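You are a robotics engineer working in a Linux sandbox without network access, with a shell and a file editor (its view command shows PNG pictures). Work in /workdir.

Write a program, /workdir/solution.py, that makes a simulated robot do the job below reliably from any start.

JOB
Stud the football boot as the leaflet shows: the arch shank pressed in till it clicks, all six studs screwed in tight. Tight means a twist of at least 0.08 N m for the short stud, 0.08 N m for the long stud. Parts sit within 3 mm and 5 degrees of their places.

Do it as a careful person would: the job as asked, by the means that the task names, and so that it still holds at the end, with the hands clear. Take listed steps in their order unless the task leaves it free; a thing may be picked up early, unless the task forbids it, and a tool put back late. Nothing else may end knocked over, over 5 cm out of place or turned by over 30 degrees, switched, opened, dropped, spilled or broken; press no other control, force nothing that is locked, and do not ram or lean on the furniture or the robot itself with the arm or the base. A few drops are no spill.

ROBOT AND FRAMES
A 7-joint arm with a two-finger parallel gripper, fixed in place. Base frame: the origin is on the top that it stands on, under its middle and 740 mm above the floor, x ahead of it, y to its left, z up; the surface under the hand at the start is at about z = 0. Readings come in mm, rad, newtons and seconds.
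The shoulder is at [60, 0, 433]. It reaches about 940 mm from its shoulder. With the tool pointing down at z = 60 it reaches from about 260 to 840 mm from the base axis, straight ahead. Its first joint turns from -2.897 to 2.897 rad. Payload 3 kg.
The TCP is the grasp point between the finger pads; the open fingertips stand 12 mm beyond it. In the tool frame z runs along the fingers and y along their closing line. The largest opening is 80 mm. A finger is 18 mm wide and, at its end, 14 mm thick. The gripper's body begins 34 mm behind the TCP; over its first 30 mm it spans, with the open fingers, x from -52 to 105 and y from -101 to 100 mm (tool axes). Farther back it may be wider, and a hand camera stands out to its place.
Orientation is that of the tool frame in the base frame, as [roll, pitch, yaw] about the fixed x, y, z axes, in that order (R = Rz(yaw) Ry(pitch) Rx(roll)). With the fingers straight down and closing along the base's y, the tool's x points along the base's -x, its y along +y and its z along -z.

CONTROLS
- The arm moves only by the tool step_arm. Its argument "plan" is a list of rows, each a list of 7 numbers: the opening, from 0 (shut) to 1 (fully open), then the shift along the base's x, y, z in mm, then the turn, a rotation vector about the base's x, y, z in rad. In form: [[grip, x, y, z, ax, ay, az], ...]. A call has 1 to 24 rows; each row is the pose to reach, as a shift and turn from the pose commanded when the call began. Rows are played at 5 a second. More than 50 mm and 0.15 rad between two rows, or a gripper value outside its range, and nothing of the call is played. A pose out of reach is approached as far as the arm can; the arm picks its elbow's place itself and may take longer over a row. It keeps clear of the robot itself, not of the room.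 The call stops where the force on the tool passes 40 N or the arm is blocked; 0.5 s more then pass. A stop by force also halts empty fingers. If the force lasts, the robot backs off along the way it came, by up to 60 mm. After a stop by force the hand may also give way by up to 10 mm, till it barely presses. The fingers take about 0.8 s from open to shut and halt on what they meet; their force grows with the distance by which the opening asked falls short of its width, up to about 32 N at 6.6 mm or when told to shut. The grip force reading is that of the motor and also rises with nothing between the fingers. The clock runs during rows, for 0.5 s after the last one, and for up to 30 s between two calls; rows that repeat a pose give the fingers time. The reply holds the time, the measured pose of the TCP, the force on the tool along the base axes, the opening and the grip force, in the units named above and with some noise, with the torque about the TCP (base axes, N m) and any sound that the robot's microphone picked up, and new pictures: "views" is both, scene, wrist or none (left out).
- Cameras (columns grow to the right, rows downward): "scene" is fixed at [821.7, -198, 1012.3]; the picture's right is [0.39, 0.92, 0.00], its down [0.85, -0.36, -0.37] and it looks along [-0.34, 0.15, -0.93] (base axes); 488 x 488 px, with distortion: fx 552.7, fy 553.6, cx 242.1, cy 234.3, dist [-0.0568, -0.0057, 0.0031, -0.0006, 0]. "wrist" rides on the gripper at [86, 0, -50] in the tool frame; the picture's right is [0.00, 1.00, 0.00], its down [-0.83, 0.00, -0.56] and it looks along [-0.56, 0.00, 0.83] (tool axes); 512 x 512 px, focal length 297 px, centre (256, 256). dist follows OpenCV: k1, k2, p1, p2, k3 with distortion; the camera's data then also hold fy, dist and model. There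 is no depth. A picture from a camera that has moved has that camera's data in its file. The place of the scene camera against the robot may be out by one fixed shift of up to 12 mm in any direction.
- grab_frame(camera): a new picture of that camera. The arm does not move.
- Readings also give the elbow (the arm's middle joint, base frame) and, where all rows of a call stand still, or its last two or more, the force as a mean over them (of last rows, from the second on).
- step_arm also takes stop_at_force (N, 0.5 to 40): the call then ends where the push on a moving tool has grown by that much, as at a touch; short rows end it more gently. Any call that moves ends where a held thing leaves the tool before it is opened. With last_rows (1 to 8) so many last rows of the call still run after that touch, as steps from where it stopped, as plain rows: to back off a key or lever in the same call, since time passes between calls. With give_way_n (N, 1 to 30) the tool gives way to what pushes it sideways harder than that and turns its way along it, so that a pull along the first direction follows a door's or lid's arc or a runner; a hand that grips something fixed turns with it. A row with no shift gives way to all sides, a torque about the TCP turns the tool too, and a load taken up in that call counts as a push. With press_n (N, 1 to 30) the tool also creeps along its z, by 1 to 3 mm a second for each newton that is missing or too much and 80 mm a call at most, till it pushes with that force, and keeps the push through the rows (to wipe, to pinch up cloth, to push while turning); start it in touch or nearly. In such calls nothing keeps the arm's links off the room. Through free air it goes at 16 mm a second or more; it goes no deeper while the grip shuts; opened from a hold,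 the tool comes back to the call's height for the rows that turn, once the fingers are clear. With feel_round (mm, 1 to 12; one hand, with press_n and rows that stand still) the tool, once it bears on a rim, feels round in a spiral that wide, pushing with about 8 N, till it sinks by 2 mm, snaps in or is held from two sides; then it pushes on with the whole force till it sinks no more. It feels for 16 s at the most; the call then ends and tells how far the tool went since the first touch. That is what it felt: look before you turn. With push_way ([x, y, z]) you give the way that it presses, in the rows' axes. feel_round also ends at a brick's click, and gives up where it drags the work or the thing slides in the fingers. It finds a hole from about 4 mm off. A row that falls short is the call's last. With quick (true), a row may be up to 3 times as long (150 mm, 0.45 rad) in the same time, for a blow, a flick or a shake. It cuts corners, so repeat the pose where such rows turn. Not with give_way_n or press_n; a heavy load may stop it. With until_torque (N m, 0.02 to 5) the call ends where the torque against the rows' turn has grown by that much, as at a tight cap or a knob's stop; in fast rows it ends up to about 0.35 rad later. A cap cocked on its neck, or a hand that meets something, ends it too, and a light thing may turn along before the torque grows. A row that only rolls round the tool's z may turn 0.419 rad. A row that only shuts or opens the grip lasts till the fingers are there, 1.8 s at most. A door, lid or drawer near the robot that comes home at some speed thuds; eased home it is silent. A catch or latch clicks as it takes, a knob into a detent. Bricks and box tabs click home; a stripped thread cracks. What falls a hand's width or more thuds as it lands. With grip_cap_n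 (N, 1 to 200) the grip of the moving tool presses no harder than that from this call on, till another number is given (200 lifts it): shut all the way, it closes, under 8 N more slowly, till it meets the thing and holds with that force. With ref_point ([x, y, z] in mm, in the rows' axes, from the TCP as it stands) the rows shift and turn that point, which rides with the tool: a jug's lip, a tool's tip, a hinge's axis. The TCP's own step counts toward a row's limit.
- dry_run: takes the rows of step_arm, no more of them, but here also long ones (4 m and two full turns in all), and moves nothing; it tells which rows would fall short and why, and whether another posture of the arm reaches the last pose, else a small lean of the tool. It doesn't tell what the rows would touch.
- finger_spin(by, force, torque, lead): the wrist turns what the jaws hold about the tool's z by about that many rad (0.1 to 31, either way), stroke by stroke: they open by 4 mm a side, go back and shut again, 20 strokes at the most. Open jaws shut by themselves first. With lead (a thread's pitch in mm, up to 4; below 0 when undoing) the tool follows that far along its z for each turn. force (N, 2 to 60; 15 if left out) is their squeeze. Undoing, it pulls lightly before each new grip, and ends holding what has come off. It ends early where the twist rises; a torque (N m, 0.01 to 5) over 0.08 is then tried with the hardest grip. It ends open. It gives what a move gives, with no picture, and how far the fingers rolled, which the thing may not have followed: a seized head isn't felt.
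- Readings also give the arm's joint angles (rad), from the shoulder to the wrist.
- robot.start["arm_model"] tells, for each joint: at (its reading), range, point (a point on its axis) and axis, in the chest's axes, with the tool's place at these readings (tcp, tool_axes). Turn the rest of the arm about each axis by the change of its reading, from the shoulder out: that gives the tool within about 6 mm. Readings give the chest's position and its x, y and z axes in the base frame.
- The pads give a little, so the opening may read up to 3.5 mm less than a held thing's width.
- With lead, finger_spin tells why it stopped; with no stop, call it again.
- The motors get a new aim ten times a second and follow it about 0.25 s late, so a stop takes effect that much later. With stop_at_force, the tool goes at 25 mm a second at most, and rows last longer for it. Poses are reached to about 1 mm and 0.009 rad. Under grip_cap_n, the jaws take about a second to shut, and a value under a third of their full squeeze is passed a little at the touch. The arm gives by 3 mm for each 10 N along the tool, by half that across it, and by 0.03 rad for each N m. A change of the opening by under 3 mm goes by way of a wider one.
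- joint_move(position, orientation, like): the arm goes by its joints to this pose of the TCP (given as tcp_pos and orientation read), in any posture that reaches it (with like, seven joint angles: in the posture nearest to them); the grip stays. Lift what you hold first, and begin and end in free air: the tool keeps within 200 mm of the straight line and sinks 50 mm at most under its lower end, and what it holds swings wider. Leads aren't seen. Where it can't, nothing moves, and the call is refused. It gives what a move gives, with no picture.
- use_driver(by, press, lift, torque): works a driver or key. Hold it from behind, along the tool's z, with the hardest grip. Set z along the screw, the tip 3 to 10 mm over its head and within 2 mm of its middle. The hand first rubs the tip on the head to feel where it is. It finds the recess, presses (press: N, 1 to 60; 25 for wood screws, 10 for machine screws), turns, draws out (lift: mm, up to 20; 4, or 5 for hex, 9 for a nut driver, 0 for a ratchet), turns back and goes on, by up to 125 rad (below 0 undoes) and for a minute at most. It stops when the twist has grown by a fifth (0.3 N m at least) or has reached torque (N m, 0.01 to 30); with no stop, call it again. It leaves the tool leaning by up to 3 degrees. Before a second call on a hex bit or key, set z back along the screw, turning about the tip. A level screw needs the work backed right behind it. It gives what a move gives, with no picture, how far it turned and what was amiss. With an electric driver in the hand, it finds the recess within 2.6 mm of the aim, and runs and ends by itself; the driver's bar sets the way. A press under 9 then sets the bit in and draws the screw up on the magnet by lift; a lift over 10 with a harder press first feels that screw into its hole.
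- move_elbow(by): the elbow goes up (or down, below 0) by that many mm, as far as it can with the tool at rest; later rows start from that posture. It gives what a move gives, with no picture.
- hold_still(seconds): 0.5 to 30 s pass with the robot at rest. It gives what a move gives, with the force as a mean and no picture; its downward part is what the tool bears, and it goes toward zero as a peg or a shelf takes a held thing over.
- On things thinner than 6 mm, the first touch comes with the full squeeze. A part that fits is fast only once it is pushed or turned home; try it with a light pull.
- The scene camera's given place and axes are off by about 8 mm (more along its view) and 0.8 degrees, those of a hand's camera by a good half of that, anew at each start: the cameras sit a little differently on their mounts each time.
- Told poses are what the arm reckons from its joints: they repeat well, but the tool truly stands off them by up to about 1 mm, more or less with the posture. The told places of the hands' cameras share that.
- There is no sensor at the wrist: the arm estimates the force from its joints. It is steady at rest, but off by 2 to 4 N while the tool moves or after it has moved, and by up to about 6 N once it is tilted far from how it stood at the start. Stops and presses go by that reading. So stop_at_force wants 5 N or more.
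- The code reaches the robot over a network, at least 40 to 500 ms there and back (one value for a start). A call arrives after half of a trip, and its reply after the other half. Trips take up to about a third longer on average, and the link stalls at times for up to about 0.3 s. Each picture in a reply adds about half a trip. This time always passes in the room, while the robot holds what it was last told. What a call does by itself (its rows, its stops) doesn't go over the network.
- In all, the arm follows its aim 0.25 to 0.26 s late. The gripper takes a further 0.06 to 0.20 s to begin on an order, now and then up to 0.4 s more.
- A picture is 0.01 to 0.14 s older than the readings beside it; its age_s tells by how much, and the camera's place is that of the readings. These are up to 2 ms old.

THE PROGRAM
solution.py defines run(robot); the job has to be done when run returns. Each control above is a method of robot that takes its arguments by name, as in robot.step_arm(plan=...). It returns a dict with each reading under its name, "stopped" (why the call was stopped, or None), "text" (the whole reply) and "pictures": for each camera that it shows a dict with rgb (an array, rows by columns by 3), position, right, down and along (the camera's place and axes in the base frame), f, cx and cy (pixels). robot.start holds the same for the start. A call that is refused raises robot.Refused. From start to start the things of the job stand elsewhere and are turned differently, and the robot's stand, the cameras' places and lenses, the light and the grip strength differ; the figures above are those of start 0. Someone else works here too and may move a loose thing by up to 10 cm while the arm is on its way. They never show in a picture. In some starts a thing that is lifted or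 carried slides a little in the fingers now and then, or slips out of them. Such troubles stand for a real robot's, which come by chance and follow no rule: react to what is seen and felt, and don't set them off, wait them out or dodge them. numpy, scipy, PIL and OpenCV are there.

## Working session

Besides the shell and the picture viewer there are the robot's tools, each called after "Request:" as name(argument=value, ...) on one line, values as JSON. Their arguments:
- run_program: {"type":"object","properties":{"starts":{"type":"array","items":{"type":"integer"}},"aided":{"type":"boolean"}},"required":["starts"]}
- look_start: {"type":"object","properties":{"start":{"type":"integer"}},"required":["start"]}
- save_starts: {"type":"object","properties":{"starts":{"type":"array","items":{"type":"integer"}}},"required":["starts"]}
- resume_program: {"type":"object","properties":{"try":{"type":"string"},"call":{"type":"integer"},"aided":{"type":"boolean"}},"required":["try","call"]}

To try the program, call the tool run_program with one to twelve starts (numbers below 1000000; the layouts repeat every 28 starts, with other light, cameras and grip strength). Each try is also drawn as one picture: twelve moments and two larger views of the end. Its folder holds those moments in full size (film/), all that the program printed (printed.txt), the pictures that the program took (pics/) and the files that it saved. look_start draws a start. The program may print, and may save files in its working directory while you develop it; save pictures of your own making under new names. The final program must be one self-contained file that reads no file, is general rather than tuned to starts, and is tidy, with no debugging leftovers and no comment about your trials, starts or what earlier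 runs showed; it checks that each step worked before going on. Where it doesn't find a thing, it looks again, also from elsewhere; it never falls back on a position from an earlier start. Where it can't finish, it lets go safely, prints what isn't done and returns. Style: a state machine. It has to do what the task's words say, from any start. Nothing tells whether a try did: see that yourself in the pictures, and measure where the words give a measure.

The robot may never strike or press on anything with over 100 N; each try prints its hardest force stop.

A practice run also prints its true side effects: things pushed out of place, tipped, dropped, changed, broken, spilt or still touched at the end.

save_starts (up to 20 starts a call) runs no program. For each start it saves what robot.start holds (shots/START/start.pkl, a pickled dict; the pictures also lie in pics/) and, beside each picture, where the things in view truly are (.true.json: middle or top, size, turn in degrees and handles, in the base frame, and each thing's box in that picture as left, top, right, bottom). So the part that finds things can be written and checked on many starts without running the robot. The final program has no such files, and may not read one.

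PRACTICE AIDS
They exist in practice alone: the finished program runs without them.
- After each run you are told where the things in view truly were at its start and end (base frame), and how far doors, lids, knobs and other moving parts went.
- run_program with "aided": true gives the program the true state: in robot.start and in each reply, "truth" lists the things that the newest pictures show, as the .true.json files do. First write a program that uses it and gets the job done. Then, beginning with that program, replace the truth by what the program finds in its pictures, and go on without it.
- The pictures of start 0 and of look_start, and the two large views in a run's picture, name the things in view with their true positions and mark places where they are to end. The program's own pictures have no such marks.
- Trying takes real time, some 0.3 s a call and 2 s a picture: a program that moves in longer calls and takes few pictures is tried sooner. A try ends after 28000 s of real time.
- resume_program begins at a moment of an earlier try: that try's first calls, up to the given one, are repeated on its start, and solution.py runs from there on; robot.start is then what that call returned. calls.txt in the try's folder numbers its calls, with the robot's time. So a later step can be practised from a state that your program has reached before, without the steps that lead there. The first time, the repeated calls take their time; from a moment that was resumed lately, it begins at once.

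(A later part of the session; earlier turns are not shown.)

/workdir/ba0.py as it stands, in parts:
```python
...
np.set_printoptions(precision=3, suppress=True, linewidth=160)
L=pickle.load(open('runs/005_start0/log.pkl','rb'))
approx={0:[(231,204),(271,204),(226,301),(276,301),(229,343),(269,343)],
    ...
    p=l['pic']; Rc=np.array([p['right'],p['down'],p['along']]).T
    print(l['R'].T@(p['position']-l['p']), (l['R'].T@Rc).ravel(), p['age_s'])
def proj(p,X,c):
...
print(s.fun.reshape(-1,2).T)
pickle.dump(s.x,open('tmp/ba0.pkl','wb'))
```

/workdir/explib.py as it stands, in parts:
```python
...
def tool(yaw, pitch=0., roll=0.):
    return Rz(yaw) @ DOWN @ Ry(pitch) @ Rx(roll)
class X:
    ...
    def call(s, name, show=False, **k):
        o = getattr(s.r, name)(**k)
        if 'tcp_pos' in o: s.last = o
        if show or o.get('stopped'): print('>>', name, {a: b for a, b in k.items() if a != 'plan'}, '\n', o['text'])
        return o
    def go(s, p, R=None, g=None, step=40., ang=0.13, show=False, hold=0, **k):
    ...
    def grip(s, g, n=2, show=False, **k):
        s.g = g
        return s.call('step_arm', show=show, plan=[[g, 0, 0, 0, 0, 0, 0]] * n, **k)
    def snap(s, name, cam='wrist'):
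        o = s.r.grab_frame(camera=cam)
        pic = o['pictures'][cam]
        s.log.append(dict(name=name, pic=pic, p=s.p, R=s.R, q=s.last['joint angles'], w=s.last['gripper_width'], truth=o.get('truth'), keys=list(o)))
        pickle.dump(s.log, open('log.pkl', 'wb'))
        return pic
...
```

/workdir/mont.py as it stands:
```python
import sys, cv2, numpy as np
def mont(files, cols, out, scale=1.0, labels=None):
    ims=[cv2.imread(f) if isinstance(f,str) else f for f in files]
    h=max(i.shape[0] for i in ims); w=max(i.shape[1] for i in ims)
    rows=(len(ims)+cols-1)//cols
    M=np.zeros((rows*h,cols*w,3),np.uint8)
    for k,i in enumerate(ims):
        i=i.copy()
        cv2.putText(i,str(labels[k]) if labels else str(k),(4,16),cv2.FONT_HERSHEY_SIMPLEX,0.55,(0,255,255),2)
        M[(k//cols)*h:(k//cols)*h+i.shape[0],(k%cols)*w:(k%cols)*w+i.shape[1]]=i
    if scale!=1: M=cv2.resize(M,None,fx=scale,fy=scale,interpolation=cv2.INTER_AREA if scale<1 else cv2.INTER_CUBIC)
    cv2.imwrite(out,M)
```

View /workdir/tmp/a.png

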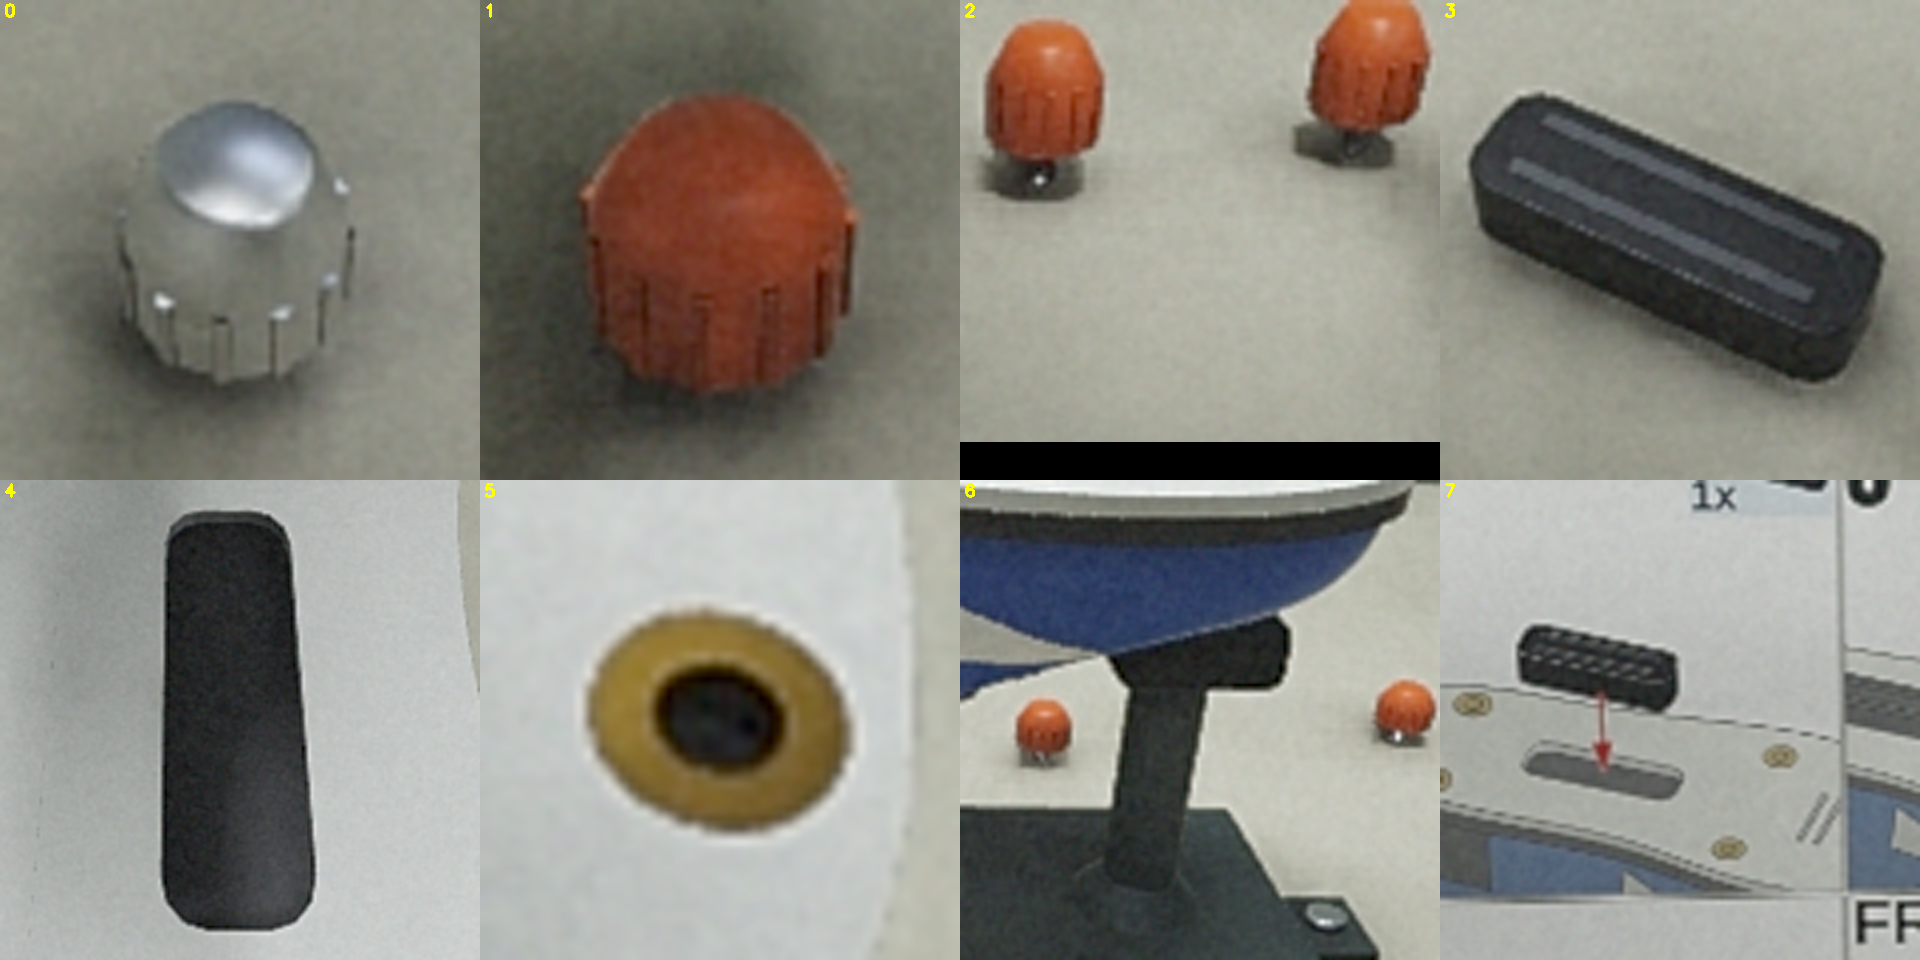

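```bash
cd /workdir && cat > geo0.py <<'E'
import pickle, numpy as np, cv2
from scipy.spatial.transform import Rotation as Rot
from mont import mont
np.set_printoptions(precision=2, suppress=True, linewidth=160)
L=pickle.load(open('runs/005_start0/log.pkl','rb'))
c=np.array([-2.015,-1.535,-6.316,0.0012,-0.014,-0.009])
z=pickle.load(open('tmp/ba0.pkl','rb')); c=z[18:24]; df=z[24]
def cam(p):
    Rc=np.array([p['right'],p['down'],p['along']]).T
    return p['position']+Rc@c[:3], Rc@Rot.from_rotvec(c[3:]).as_matrix()
def proj(p,X):
    o,R=cam(p); x=(X-o)@R
    return 255.5+p['f']*(1+df)*x[...,:2]/x[...,2:]
def back(p,uv,z):
    o,R=cam(p); uv=np.array(uv,float)
    d=np.concatenate([(uv-255.5)/p['f']/(1+df),np.ones(uv.shape[:-1]+(1,))],-1)@R.T
    return o+d*((z-o[2])/d[...,2:])
def tri(obs):
    A=np.zeros((3,3));b=np.zeros(3)
    for i,uv in obs:
        p=L[i]['pic'];o,R=cam(p);d=R@np.r_[(np.array(uv)-255.5)/p['f']/(1+df),1];d/=np.linalg.norm(d)
        M=np.eye(3)-np.outer(d,d);A+=M;b+=M@o
    return np.linalg.solve(A,b)
if __name__=='__main__':
    for i in (1,3,4,5,7,8):
        p=L[i]['pic']; g=p['rgb'][...,2]
        u,v=proj(p,np.array([462,35,128.3])).astype(int)
        n,lab=cv2.connectedComponents((g<85).astype(np.uint8))
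        cs,_=cv2.findContours((lab==lab[v,u]).astype(np.uint8),cv2.RETR_EXTERNAL,cv2.CHAIN_APPROX_NONE)
        X=back(p,cs[0][:,0],128.35)
        print(i,X.min(0),X.max(0),(X.min(0)+X.max(0))/2)
    def ortho(i,x0,x1,y0,y1,z,s):
        xs=np.arange(x0,x1,1/s); ys=np.arange(y1,y0,-1/s)
        G=np.stack(np.broadcast_arrays(xs[None],ys[:,None],z),-1)
        uv=proj(L[i]['pic'],G).astype(np.float32)
        a=cv2.remap(L[i]['pic']['rgb'][...,::-1].copy(),uv[...,0],uv[...,1],cv2.INTER_CUBIC)
        for x in range(x0,x1,20): cv2.line(a,(int((x-x0)*s),0),(int((x-x0)*s),a.shape[0]),(0,255,255),1); cv2.putText(a,str(x),(int((x-x0)*s),30),0,0.4,(0,0,255))
        for y in range(y0,y1,20): cv2.line(a,(0,int((y1-y)*s)),(a.shape[1],int((y1-y)*s)),(0,255,255),1); cv2.putText(a,str(y),(0,int((y1-y)*s)),0,0.4,(0,0,255))
        return a
    def side(i,x0,x1,y,z0,z1,s):
        xs=np.arange(x0,x1,1/s); zs=np.arange(z1,z0,-1/s)
        G=np.stack(np.broadcast_arrays(xs[None],y,zs[:,None]),-1)
        uv=proj(L[i]['pic'],G).astype(np.float32)
        a=cv2.remap(L[i]['pic']['rgb'][...,::-1].copy(),uv[...,0],uv[...,1],cv2.INTER_CUBIC)
        for x in range(x0,x1,20): cv2.line(a,(int((x-x0)*s),0),(int((x-x0)*s),a.shape[0]),(0,255,255),1); cv2.putText(a,str(x),(int((x-x0)*s),30),0,0.4,(0,0,255))
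        for y in range(z0,z1,20): cv2.line(a,(0,int((z1-y)*s)),(a.shape[1],int((z1-y)*s)),(0,255,255),1); cv2.putText(a,str(y),(0,int((z1-y)*s)),0,0.4,(0,0,255))
        return a
    mont([ortho(1,340,640,-40,120,128.3,3),ortho(6,340,640,-40,120,12.,3),ortho(10,340,640,-40,120,0.,3),side(10,340,640,35,0,160,3)],2,'tmp/a.png')
    print('bolt',tri([(6,(194,198)),(7,(250,110)),(3,(251,96))]),tri([(6,(475,199)),(5,(391,130))]))
    print('plate',tri([(6,(204,141)),(7,(311,128)),(4,(191,142))]),tri([(6,(487,142)),(4,(379,215))]),tri([(7,(189,128)),(2,(330,118))]))
    print('short holder holes',tri([(0,(282,101)),(1,(293,44)),(6,(36,150))]), back(L[0]['pic'],[(283,67),(282,101),(252,396),(252,424),(252,451),(251,478)],14))
    print('leaflet',back(L[9]['pic'],[(144,150),(494,135)],0),tri([(9,(132,405)),(10,(167,460))]),tri([(9,(144,150)),(3,(405,311))]))
E
python3 geo0.py
```

```text
1 [436.28  27.48 128.35] [488.27  45.11 128.35] [462.28  36.29 128.35]
3 [436.32  26.84 128.35] [488.73  44.85 128.35] [462.52  35.84 128.35]
4 [435.81  27.25 128.35] [488.61  44.7  128.35] [462.21  35.98 128.35]
5 [436.38  27.2  128.35] [488.53  44.7  128.35] [462.45  35.95 128.35]
7 [436.    26.96 128.35] [487.76  44.93 128.35] [461.88  35.95 128.35]
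8 [435.76  26.78 128.35] [488.62  45.03 128.35] [462.19  35.91 128.35]
bolt [372.44  34.83   7.48] [605.47  34.56   6.33]
plate [385.15  79.42   6.16] [585.05  83.43  20.68] [384.91  -9.66   6.58]
short holder holes [261.1   75.    14.78] [[216.37  75.37  14.  ]
 [261.12  74.64  14.  ]
 [692.79  35.01  14.  ]
 [738.25  35.22  14.  ]
 [782.91  35.44  14.  ]
 [828.42  34.08  14.  ]]
leaflet [[631.71 237.41   0.  ]
 [204.59 214.71   0.  ]] [621.5  384.89 266.07] [631.35 239.65   1.59]
```

View /workdir/tmp/a.png

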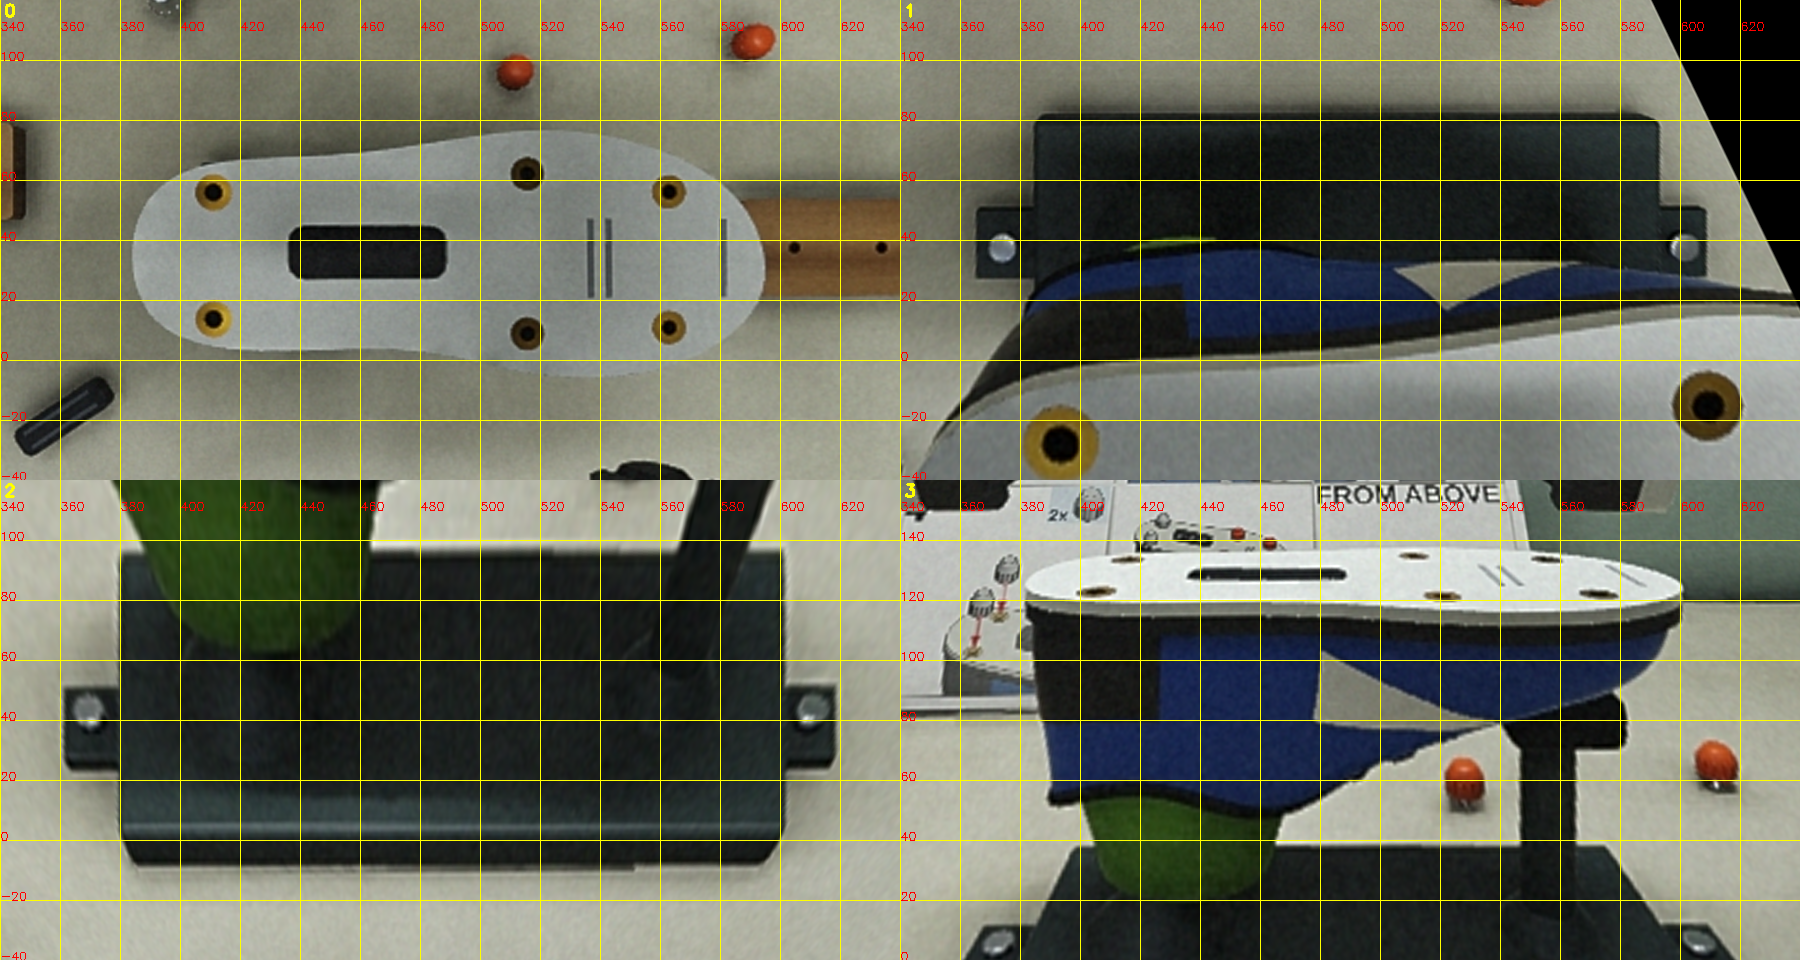

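```bash
cd /workdir && cat > e2.py <<'E'
def fine(x, p, R):
    x.go(p, R, hold=1); x.go(p, R, hold=1)
    print('fine err', x.p - p)
def run(robot):
    x = X(robot)
    o = x.call('joint_move', show=True, position=[313, -53, 200], orientation=list(Rot.from_matrix(tool(np.radians(34))).as_euler('xyz')), like=[-0.2, -0.3, 0, 2.8, 0, 0.5, -0.8])
    R = tool(np.radians(34))
    x.go([313, -53, 60], R, g=0.45)
    fine(x, [313, -53, 40], R); x.snap('pre')
    x.go([313, -53, 17.5], R, hold=1, show=True); x.snap('at')
    x.grip(0, 1, show=True); x.snap('grip')
    x.go([313, -53, 180], R); x.snap('lift')
    x.go([462.3, 35.95, 180], tool(0)); 
    fine(x, [462.3, 35.95, 150], tool(0)); x.snap('over')
    x.go([462.3, 35.95, 135], tool(0), step=1.5, stop_at_force=8, show=True); x.snap('in')
    x.grip(0.4, 1, show=True)
    x.go(x.p + [0, 0, 25], hold=1); x.snap('rel')
    x.grip(0, 1, show=True)
    x.go([462.3, 35.95, 135], tool(0), step=1.5, stop_at_force=10, show=True); x.snap('touch')
    for k in range(5):
        o = x.go(x.p + [0, 0, -2.5], tool(0), step=1., stop_at_force=30, show=True)
        if 'click' in o['text']: break
    x.snap('pressed')
    x.go([462.3, 35.95, 180], tool(0), g=0.45); x.snap('after')
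    # stud
    R = tool(0)
    x.go([673, 142, 180], R); 
    x.go([673, 142, 60], R)
    fine(x, [673, 142, 40], R); x.snap('pre')
    x.go([673, 142, 19], R, hold=1, show=True); x.snap('at')
    x.grip(0, 1, show=True); x.snap('grip')
    x.go([673, 142, 180], R); x.snap('lift')
    S = np.array([562.6, 56.0, 128.3])
    x.go(S + [0, 0, 50], R)
    fine(x, S + [0, 0, 24], R); x.snap('over')
    x.go(S + [0, 0, 10], R, step=1., stop_at_force=6, show=True); x.snap('in')
    x.call('finger_spin', show=True, by=3, lead=0.8, torque=0.12); x.snap('spin')
    for k in range(3):
        o = x.call('finger_spin', show=True, by=20, lead=0.8, torque=0.12); x.snap('spin')
        if o['stopped'] or 'twist' in o['text']: break
    x.go(x.p + [0, 0, 40], g=0.45); x.snap('after')
E
cat explib.py e2.py > solution.py
```

```text
(no output)
```

Request:
run_program(starts=[0], aided=true)

```text
start 0: the program crashed; ended at 0 s after 1 calls; force stops 0; side effects: none; picture: runs/006_start0/film.png
truly, at the start (base frame, mm): arch shank middle [313.0, -53.0, 6.0], turned -146.0 degrees; short stud middle [848.0, 127.0, 10.0], turned 32.0 degrees; short stud middle [673.0, 142.0, 10.0], turned -156.0 degrees; short stud middle [862.0, 75.0, 10.0], turned 132.0 degrees; short stud middle [549.0, 126.0, 10.0], turned 105.0 degrees; long stud middle [270.0, -129.0, 11.0], turned -33.0 degrees; long stud middle [368.0, 165.0, 11.0], turned 110.0 degrees
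truly, at the end (base frame, mm): arch shank middle [313.0, -53.0, 6.0], turned -146.0 degrees; short stud middle [848.0, 127.0, 10.0], turned 32.0 degrees; short stud middle [673.0, 142.0, 10.0], turned -156.0 degrees; short stud middle [862.0, 75.0, 10.0], turned 132.0 degrees; short stud middle [549.0, 126.0, 10.0], turned 105.0 degrees; long stud middle [270.0, -129.0, 11.0], turned -33.0 degrees; long stud middle [368.0, 165.0, 11.0], turned 110.0 degrees
Traceback (most recent call last):
  File "solution.py", line 52, in run
    o = x.call('joint_move', show=True, position=[313, -53, 200], orientation=list(Rot.from_matrix(tool(np.radians(34))).as_euler('xyz')), like=[-0.2, -0.3, 0, 2.8, 0, 0.5, -0.8])
  File "solution.py", line 18, in call
    o = getattr(s.r, name)(**k)
Refused: it found no way there; nothing moved
```

```bash
cd /workdir && cat > kin.py <<'E'
import numpy as np
from scipy.spatial.transform import Rotation as Rot
class Arm:
    def __init__(s, start):
        m = start['arm_model']
        chest = np.array(start['chest position'], float)
        s.at = np.array(m['at']); s.lo, s.hi = np.array(m['range']).T
        s.point = np.array(m['point']) + chest
        s.axis = np.array(m['axis'], float); s.axis /= np.linalg.norm(s.axis, axis=1)[:, None]
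        s.tcp = np.array(m['tcp']) + chest
        s.R = Rot.from_matrix(np.array(m['tool_axes']).T).as_matrix()
        s.K = np.cross(np.eye(3)[None], s.axis[:, None])
    def fk(s, q):
        q = np.atleast_2d(q); n = len(q)
        R = np.tile(np.eye(3), (n, 1, 1)); t = np.zeros((n, 3))
        P = np.empty((n, 7, 3)); A = np.empty((n, 7, 3))
        for j in range(7):
            P[:, j] = R @ s.point[j] + t; A[:, j] = R @ s.axis[j]
            a = (q[:, j] - s.at[j])[:, None, None]
            R = R @ (np.eye(3) + np.sin(a) * s.K[j] + (1 - np.cos(a)) * (s.K[j] @ s.K[j]))
            t = P[:, j] - R @ s.point[j]
        return R @ s.tcp + t, R @ s.R, P, A
E
python3 -c "
from kin import *
import pickle
np.set_printoptions(precision=3, suppress=True, linewidth=160)
for st in (0,1,2,3):
    a=Arm(pickle.load(open(f'shots/{st}/start.pkl','rb')))
    p,R,P,A=a.fk(np.zeros(7)); print(p,R.ravel(),P[0].ravel(),A[0].ravel(),a.lo,a.hi,sep='\n')
a=Arm(pickle.load(open(f'shots/0/start.pkl','rb')))
L=pickle.load(open('runs/005_start0/log.pkl','rb'))
for l in L:
    p,R,P,A=a.fk(l['q']); print(p[0]-l['p'],Rot.from_matrix(R[0]@l['R'].T).magnitude())
for q4 in (3.037,2.9,2.8,0.467,0.105):
    p,R,P,A=a.fk([0,0,0,q4,0,0,0]); print(q4,np.linalg.norm(P[0,4]-P[0,0]))
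"; python3 -c "
import pickle
from mont import *
def c(s,u,v,r):
    a=cv2.imread(f'shots/{s}/pics/000_scene.png')[max(v-r,0):v+r,max(u-r,0):u+r]
    return cv2.resize(a,None,fx=300/r,fy=300/r,interpolation=cv2.INTER_CUBIC)
mont([c(2,280,90,100),c(3,230,70,75),c(8,270,70,85),c(20,220,60,70),c(15,150,100,100),c(15,380,230,120)],3,'tmp/a.png')
"
```

```text
[[ -27.822   -0.048 1339.974]]
[ 1.  0. -0. -0.  1.  0.  0. -0.  1.]
[  60.1     -0.1    433.      60.1     -0.1    433.      60.13    -0.071  749.052  142.646   -0.097  749.      60.169   -0.043 1132.992   60.169   -0.043
 1132.992  -27.8     -0.063 1239.974]
[ 0.  0.  1. -0.  1.  0.  0.  0.  1. -0.  1. -0.  0.  0.  1.  0.  1. -0. -0.  0.  1.]
[-2.862 -1.728 -2.862  0.105 -2.862 -0.576 -3.648]
[2.862 1.728 2.862 3.037 2.862 3.124 2.077]
[[ -28.059    0.261 1340.087]]
[ 1.  0. -0. -0.  1.  0.  0. -0.  1.]
[  59.9      0.2    433.1     59.9      0.2    433.1     59.911    0.176  749.095  142.422    0.188  749.129   59.994    0.19  1133.113   59.994    0.19
 1133.113  -28.029    0.252 1240.087]
[ 0.  0.  1.  0.  1.  0. -0.  0.  1.  0.  1. -0.  0.  0.  1.  0.  1. -0. -0.  0.  1.]
[-2.862 -1.728 -2.862  0.105 -2.862 -0.576 -3.648]
[2.862 1.728 2.862 3.037 2.862 3.124 2.077]
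[[ -28.067    0.032 1339.942]]
[ 1.  0.  0. -0.  1. -0. -0.  0.  1.]
[  60.       0.1    432.9     60.       0.1    432.9     59.98     0.139  748.891  142.502    0.141  748.896   59.963    0.138 1132.849   59.963    0.138
 1132.849  -28.009    0.054 1239.942]
[ 0.  0.  1. -0.  1.  0. -0. -0.  1.  0.  1.  0.  0. -0.  1. -0.  1.  0.  0. -0.  1.]
[-2.862 -1.728 -2.862  0.105 -2.862 -0.576 -3.648]
[2.862 1.728 2.862 3.037 2.862 3.124 2.077]
[[ -28.156    0.201 1339.906]]
[ 1.  0. -0. -0.  1. -0.  0.  0.  1.]
[  59.8      0.2    432.9     59.8      0.2    432.9     59.799    0.157  748.936  142.324    0.171  748.937   59.807    0.213 1132.936   59.807    0.213
 1132.936  -28.135    0.232 1239.906]
[ 0.  0.  1.  0.  1.  0. -0. -0.  1.  0.  1.  0. -0. -0.  1.  0.  1.  0. -0. -0.  1.]
[-2.862 -1.728 -2.862  0.105 -2.862 -0.576 -3.648]
[2.862 1.728 2.862 3.037 2.862 3.124 2.077]
[-0.316  0.086 -0.164] 0.0013792669490822218
[ 0.267  0.216 -0.069] 0.0021193177397367167
[0.292 0.736 0.097] 0.003197302328083219
[ 0.53  -0.262  0.231] 0.00392687084242443
[ 0.149  0.358 -0.026] 0.001719957401474517
[-0.165  0.389 -0.26 ] 0.002100501911003928
[ 0.068 -0.198 -0.153] 0.0014015510987765375
[ 0.29  -0.74   0.079] 0.0022865303369445445
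[-0.094 -0.495 -0.115] 0.0014361082360201459
[-0.365 -0.53  -0.255] 0.0015228911774120871
[ 0.321  0.079 -0.034] 0.0008962832520745537
[ 0.049  0.911 -0.063] 0.002001193943683732
[0.615 0.111 0.195] 0.0027080400420504266
[0.31  0.608 0.254] 0.002137706140211893
3.037 212.52674184049778
2.9 257.1882590124339
2.8 289.46141921454165
0.467 719.3531214270679
0.105 707.6965850611248
```

View /workdir/tmp/a.png

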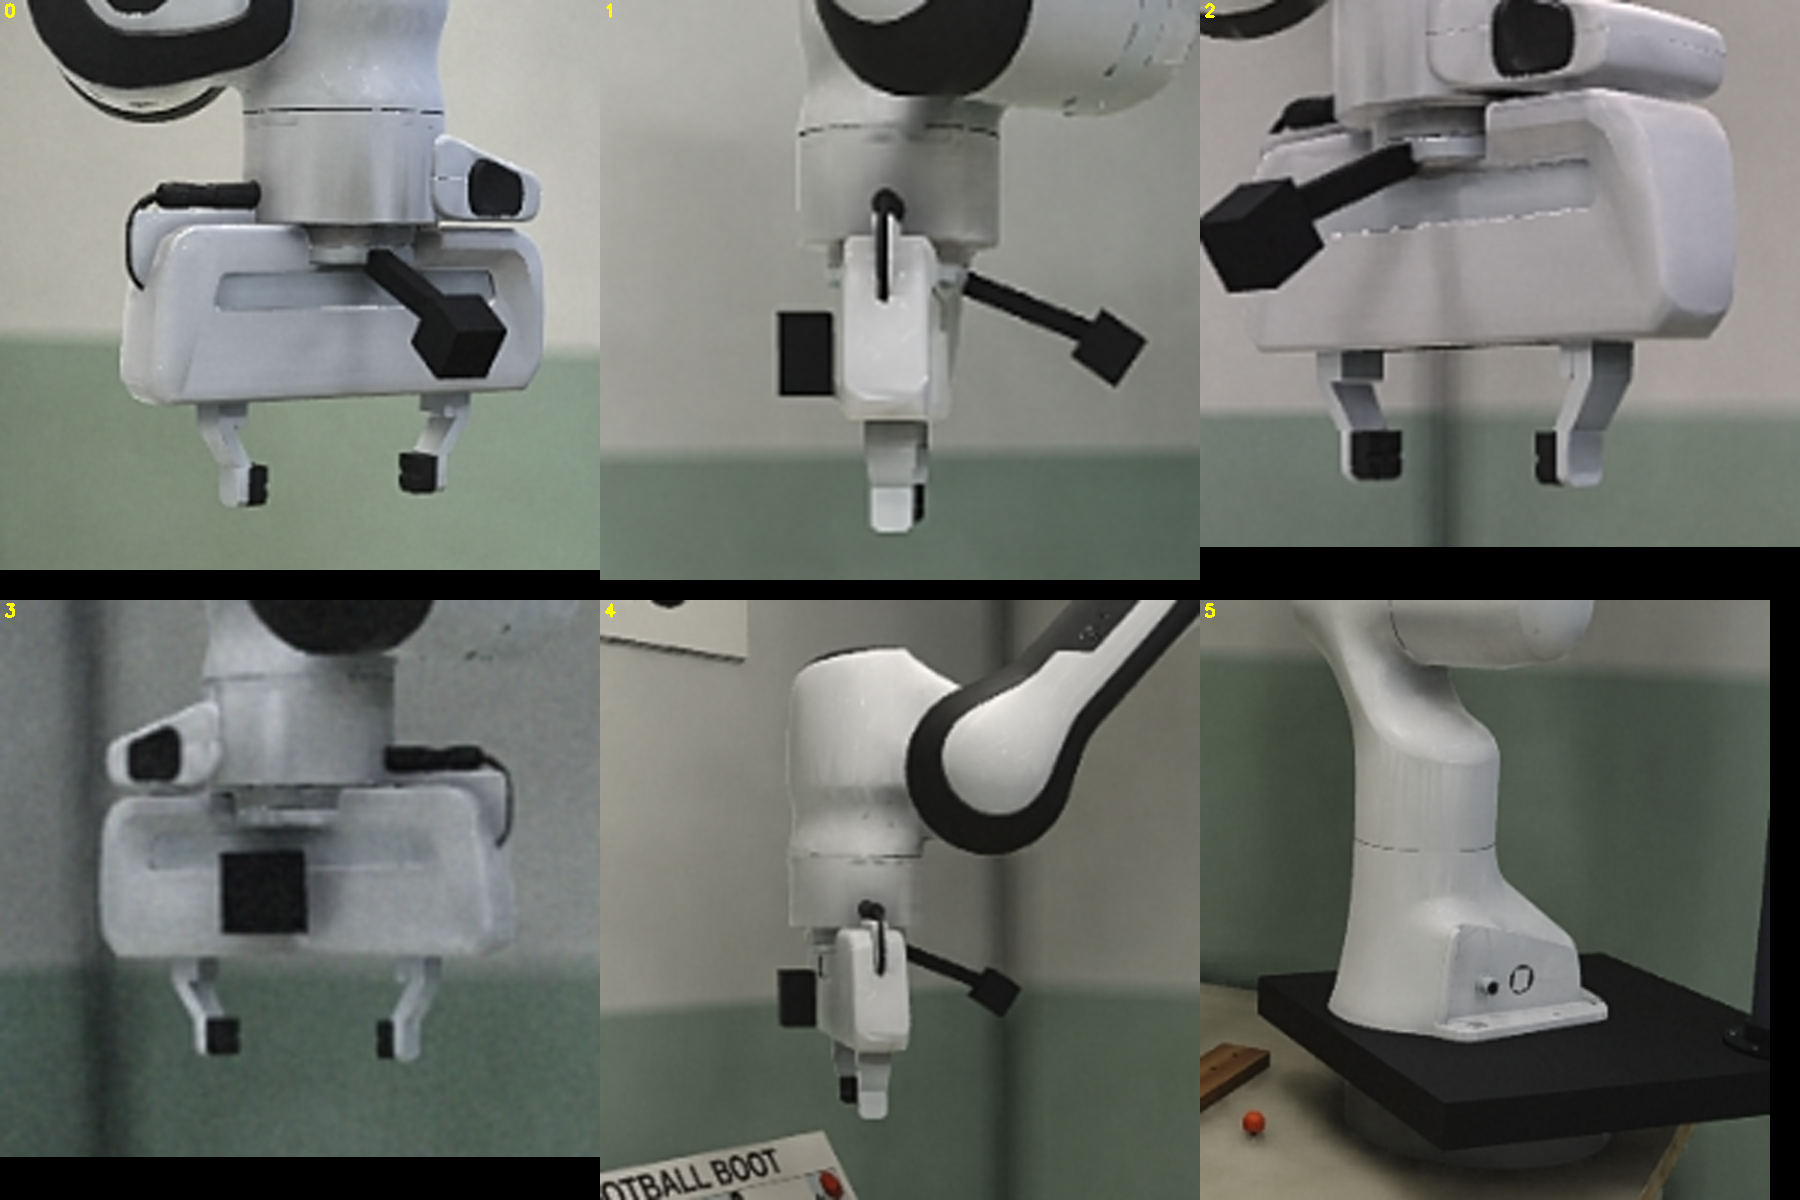

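```bash
cd /workdir && cat > scn.py <<'E'
import pickle, numpy as np, cv2
np.set_printoptions(precision=1, suppress=True, linewidth=160)
def load(s):
    d=pickle.load(open(f'shots/{s}/start.pkl','rb')); return d, d['pictures']['scene']
def ray(p,uv):
    K=np.array([[p['f'],0,p['cx']],[0,p.get('fy',p['f']),p['cy']],[0,0,1]])
    x=cv2.undistortPoints(np.array(uv,float).reshape(-1,1,2),K,np.array(p.get('dist',np.zeros(5)),float))[:,0]
    return np.c_[x,np.ones(len(x))]@np.array([p['right'],p['down'],p['along']])
def back(p,uv,z):
    d=ray(p,uv); o=p['position']; return o+d*((z-o[2])/d[:,2:])
def proj(p,X):
    K=np.array([[p['f'],0,p['cx']],[0,p.get('fy',p['f']),p['cy']],[0,0,1]])
    x=(X-p['position'])@np.array([p['right'],p['down'],p['along']]).T
    return cv2.projectPoints(x.reshape(-1,3),np.zeros(3),np.zeros(3),K,np.array(p.get('dist',np.zeros(5)),float))[0][:,0]
E
python3 -c "
from scn import *
from scipy.spatial.transform import Rotation as Rot
for s,uv in {0:[(293,52)],1:[(16,304)],2:[(145,393)],3:[(405,281)],4:[(146,372)],5:[(180,134)],9:[(100,361)],10:[(40,181),(22,367)],11:[(143,193),(108,377)],12:[(62,245),(32,426)],13:[(34,170),(28,354)],14:[(83,198),(55,377)],15:[(283,261),(357,311),(421,252)],20:[(315,235)]}.items():
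    d,p=load(s); print(s,p['model'],p['dist'],p['rgb'].shape,back(p,uv,100).tolist().__repr__()[:0],back(p,uv,100)[:,:2].ravel())
d,p=load(3); R=Rot.from_euler('xyz',d['orientation']).as_matrix()
for n,(u,v) in dict(boxtl=(780,312),boxbr=(832,395),camL=(1072,350),camR=(1146,340),camB=(1116,387),camT=(1102,310),brk=(965,285),fl_l=(800,243),fl_r=(998,243),tip=(895,531),tipr=(925,515),tipl=(872,515)).items():
    uv=[(155+(u-600)/4,v/4)]; r=ray(p,uv)[0]; o=p['position']; X=o+r*(d['tcp_pos'][1]-o[1])/r[1]; print(n,R.T@(X-d['tcp_pos']))
d,p=load(20); R=Rot.from_euler('xyz',d['orientation']).as_matrix()
for n,(u,v) in dict(boxtl=(221,852),boxbr=(305,932),bodyl=(103,940),bodyr=(510,940),pil=(108,750),cab=(510,775),f1=(200,1050),f1b=(172,970),f2=(418,1050),f2b=(440,970),fll=(215,780),flr=(392,780)).items():
    uv=[(150+u*70/300,(v-600)*70/300)]; r=ray(p,uv)[0]; o=p['position']; X=o+r*(d['tcp_pos'][0]+(50 if 'box' in n else 0)-o[0])/r[0]; print(n,R.T@(X-d['tcp_pos']))
"
sed -i "s/^    o = x.call('joint_move'.*/    o = x.call('joint_move', show=True, position=[400, -53, 200], orientation=list(Rot.from_matrix(tool(np.radians(34))).as_euler('xyz')), like=[-0.2, -0.3, 0, 2.8, 0, 0.5, -0.8]); x.go([330, -53, 120])/; s/x.go(\[313, -53, 180\], R); x.snap('lift')/x.go([313, -53, 80], R); x.go([350, -53, 150], R); x.go([400, -40, 180], R); x.snap('lift')/" e2.py; cat explib.py e2.py > solution.py
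```

```text
0 radial [-0.1 -0.   0.  -0.   0. ] (488, 488, 3)  [151.2 203.5]
1 radial [-0.1 -0.   0.  -0.   0. ] (488, 488, 3)  [142.9 217.2]
2 radial [-0.1 -0.   0.  -0.   0. ] (488, 488, 3)  [-180.1 -142.8]
3 radial [-0.1 -0.   0.  -0.   0. ] (488, 488, 3)  [140.3 -92.1]
4 radial [-0.1 -0.   0.  -0.   0. ] (488, 488, 3)  [ 147.2 -137.5]
5 radial [-0.1 -0.   0.  -0.   0. ] (488, 488, 3)  [139.8 217.9]
9 radial [-0.1 -0.   0.  -0.   0. ] (488, 488, 3)  [ 152.5 -143. ]
10 radial [-0.1 -0.   0.  -0.   0. ] (488, 488, 3)  [ 138.3 -126.6 -200.7 -126.7]
11 radial [-0.1 -0.   0.  -0.   0. ] (488, 488, 3)  [ 150.1  232.   153.5 -110.3]
12 radial [-0.1 -0.   0.  -0.   0. ] (488, 488, 3)  [ 141.7  219.9  149.5 -126.8]
13 radial [-0.1 -0.   0.  -0.   0. ] (488, 488, 3)  [ 156.2  215.9  164.  -127.1]
14 radial [-0.1 -0.   0.  -0.   0. ] (488, 488, 3)  [ 156.7  217.6  161.1 -129.1]
15 radial [-0.1 -0.   0.  -0.   0. ] (488, 488, 3)  [ 173.   -56.7  168.6  259.8 -141.1  -35.9]
20 radial [-0.1 -0.   0.  -0.   0. ] (488, 488, 3)  [  64.  -164.3]
boxtl [-34.1  -0.  -76.2]
boxbr [-11.4   0.  -40. ]
camL [ 95.2   0.2 -59.5]
camR [127.9   0.2 -63.9]
camB [114.9   0.2 -43.5]
camT [108.3   0.2 -76.8]
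brk [ 47.8   0.1 -87.6]
fl_l [ -24.9    0.  -105.8]
fl_r [  62.3    0.2 -105.6]
tip [16.4  0.  20. ]
tipr [30.   0.  12.9]
tipl [ 6.1  0.  12.9]
boxtl [-50.  -29.  -75.5]
boxbr [-50.   12.6 -40.9]
bodyl [  -0.2 -122.3  -36.5]
bodyr [  0.1  90.2 -37.4]
pil [  -0.2 -116.5 -124.6]
cab [   0.1   89.3 -108.4]
f1 [ -0.1 -69.7  14.9]
f1b [ -0.1 -84.2 -22.6]
f2 [ 0.1 45.2 12.3]
f2b [  0.1  56.1 -23.8]
fll [  -0.1  -58.9 -109.4]
flr [   0.1   32.  -107.4]
```

Request:
run_program(starts=[0], aided=true)

```text
start 0: the program ran to its end; ended at 235 s after 61 calls; force stops 0; side effects: none; picture: runs/007_start0/film.png
truly, at the start (base frame, mm): arch shank middle [313.0, -53.0, 6.0], turned -146.0 degrees; short stud middle [848.0, 127.0, 10.0], turned 32.0 degrees; short stud middle [673.0, 142.0, 10.0], turned -156.0 degrees; short stud middle [862.0, 75.0, 10.0], turned 132.0 degrees; short stud middle [549.0, 126.0, 10.0], turned 105.0 degrees; long stud middle [270.0, -129.0, 11.0], turned -33.0 degrees; long stud middle [368.0, 165.0, 11.0], turned 110.0 degrees
truly, at the end (base frame, mm): arch shank middle [463.0, 36.0, 130.0], turned 180.0 degrees; short stud middle [848.0, 127.0, 10.0], turned 32.0 degrees; short stud middle [563.0, 56.0, 131.0], turned -150.0 degrees; short stud middle [862.0, 75.0, 10.0], turned 132.0 degrees; long stud middle [270.0, -129.0, 11.0], turned -33.0 degrees; long oak holder middle [760.0, 35.0, 7.0], turned 0.0 degrees; leaflet middle [416.0, 319.0, 133.0], turned 3.0 degrees; short oak holder middle [240.0, 75.0, 7.0], turned 0.0 degrees
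ce: [2.0, -2.2, 2.1]
moment: [0.21, 0.28, 0.08]
gripper_width: 16.6
grip_force: 32.2
joint angles: [0.065, 0.436, 0.038, 2.356, -0.051, 0.349, 0.148]
elbow: [268.1, 16.9, 685.0]
joints allow a turn about the tool's z of: [2.793, -4.538]
chest position: [0.1, -0.1, 433.0]
chest axes: [[1.0, 0.0, 0.0], [0.0, 1.0, 0.0], [0.0, 0.0, 1.0]]
stopped in row 9: the force on the tool changed by as much as was asked; the commanded pose now lies on the row's line, as far along as the tool got
>> finger_spin {'by': 3, 'lead': 0.8, 'torque': 0.12} 
 clock: 76.7
tcp_pos: [562.6, 56.5, 144.5]
orientation: [3.14, 0.002, 2.229]
contact_force: [-1.1, -2.4, 1.9]
mean force: [-1.61, -2.46, 1.52]
moment: [0.24, -0.12, 0.12]
gripper_width: 27.0
grip_force: 0.0
joint angles: [0.417, 0.459, -0.26, 2.346, 0.323, 0.365, 0.792]
elbow: [262.0, 65.9, 681.0]
chest position: [0.1, -0.1, 433.0]
chest axes: [[1.0, 0.0, 0.0], [0.0, 1.0, 0.0], [0.0, 0.0, 1.0]]
fingers rolled: 3.002
strokes: 3
>> finger_spin {'by': 20, 'lead': 0.8, 'torque': 0.12} 
 clock: 137.7
tcp_pos: [563.0, 56.2, 142.0]
orientation: [3.136, 0.007, 0.822]
contact_force: [1.0, -1.6, -0.4]
mean force: [0.25, -1.07, -0.42]
moment: [0.03, 0.18, 0.04]
gripper_width: 27.8
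grip_force: 0.0
joint angles: [0.654, 0.513, -0.469, 2.323, 0.559, 0.414, 2.039]
elbow: [255.9, 104.0, 671.9]
chest position: [0.1, -0.1, 433.0]
chest axes: [[1.0, 0.0, 0.0], [0.0, 1.0, 0.0], [0.0, 0.0, 1.0]]
fingers rolled: 17.104
strokes: 6
>> finger_spin {'by': 20, 'lead': 0.8, 'torque': 0.12} 
 clock: 209.5
tcp_pos: [562.9, 56.1, 140.6]
orientation: [-3.138, 0.008, 1.202]
contact_force: [3.3, -0.7, 2.6]
mean force: [2.79, -0.44, 2.58]
moment: [0.0, 0.4, 0.03]
gripper_width: 27.8
grip_force: 0.1
joint angles: [0.557, 0.496, -0.384, 2.327, 0.464, 0.398, 1.723]
elbow: [261.0, 89.1, 674.9]
chest position: [0.1, -0.1, 433.0]
chest axes: [[1.0, 0.0, 0.0], [0.0, 1.0, 0.0], [0.0, 0.0, 1.0]]
fingers rolled: 16.109
strokes: 7
>> finger_spin {'by': 20, 'lead': 0.8, 'torque': 0.12} 
 clock: 232.8
tcp_pos: [563.0, 55.9, 140.8]
orientation: [3.129, -0.005, -1.818]
contact_force: [-0.1, -1.2, 1.6]
mean force: [0.13, -1.53, 1.45]
moment: [0.06, 0.17, 0.13]
gripper_width: 27.8
grip_force: 0.1
joint angles: [-0.175, 0.468, 0.244, 2.334, -0.3, 0.38, -0.997]
elbow: [273.8, -18.1, 679.0]
chest position: [0.1, -0.1, 433.0]
chest axes: [[1.0, 0.0, 0.0], [0.0, 1.0, 0.0], [0.0, 0.0, 1.0]]
fingers rolled: 0.838
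strokes: 2
stopped: the twist at the wrist rose to the torque asked for
```

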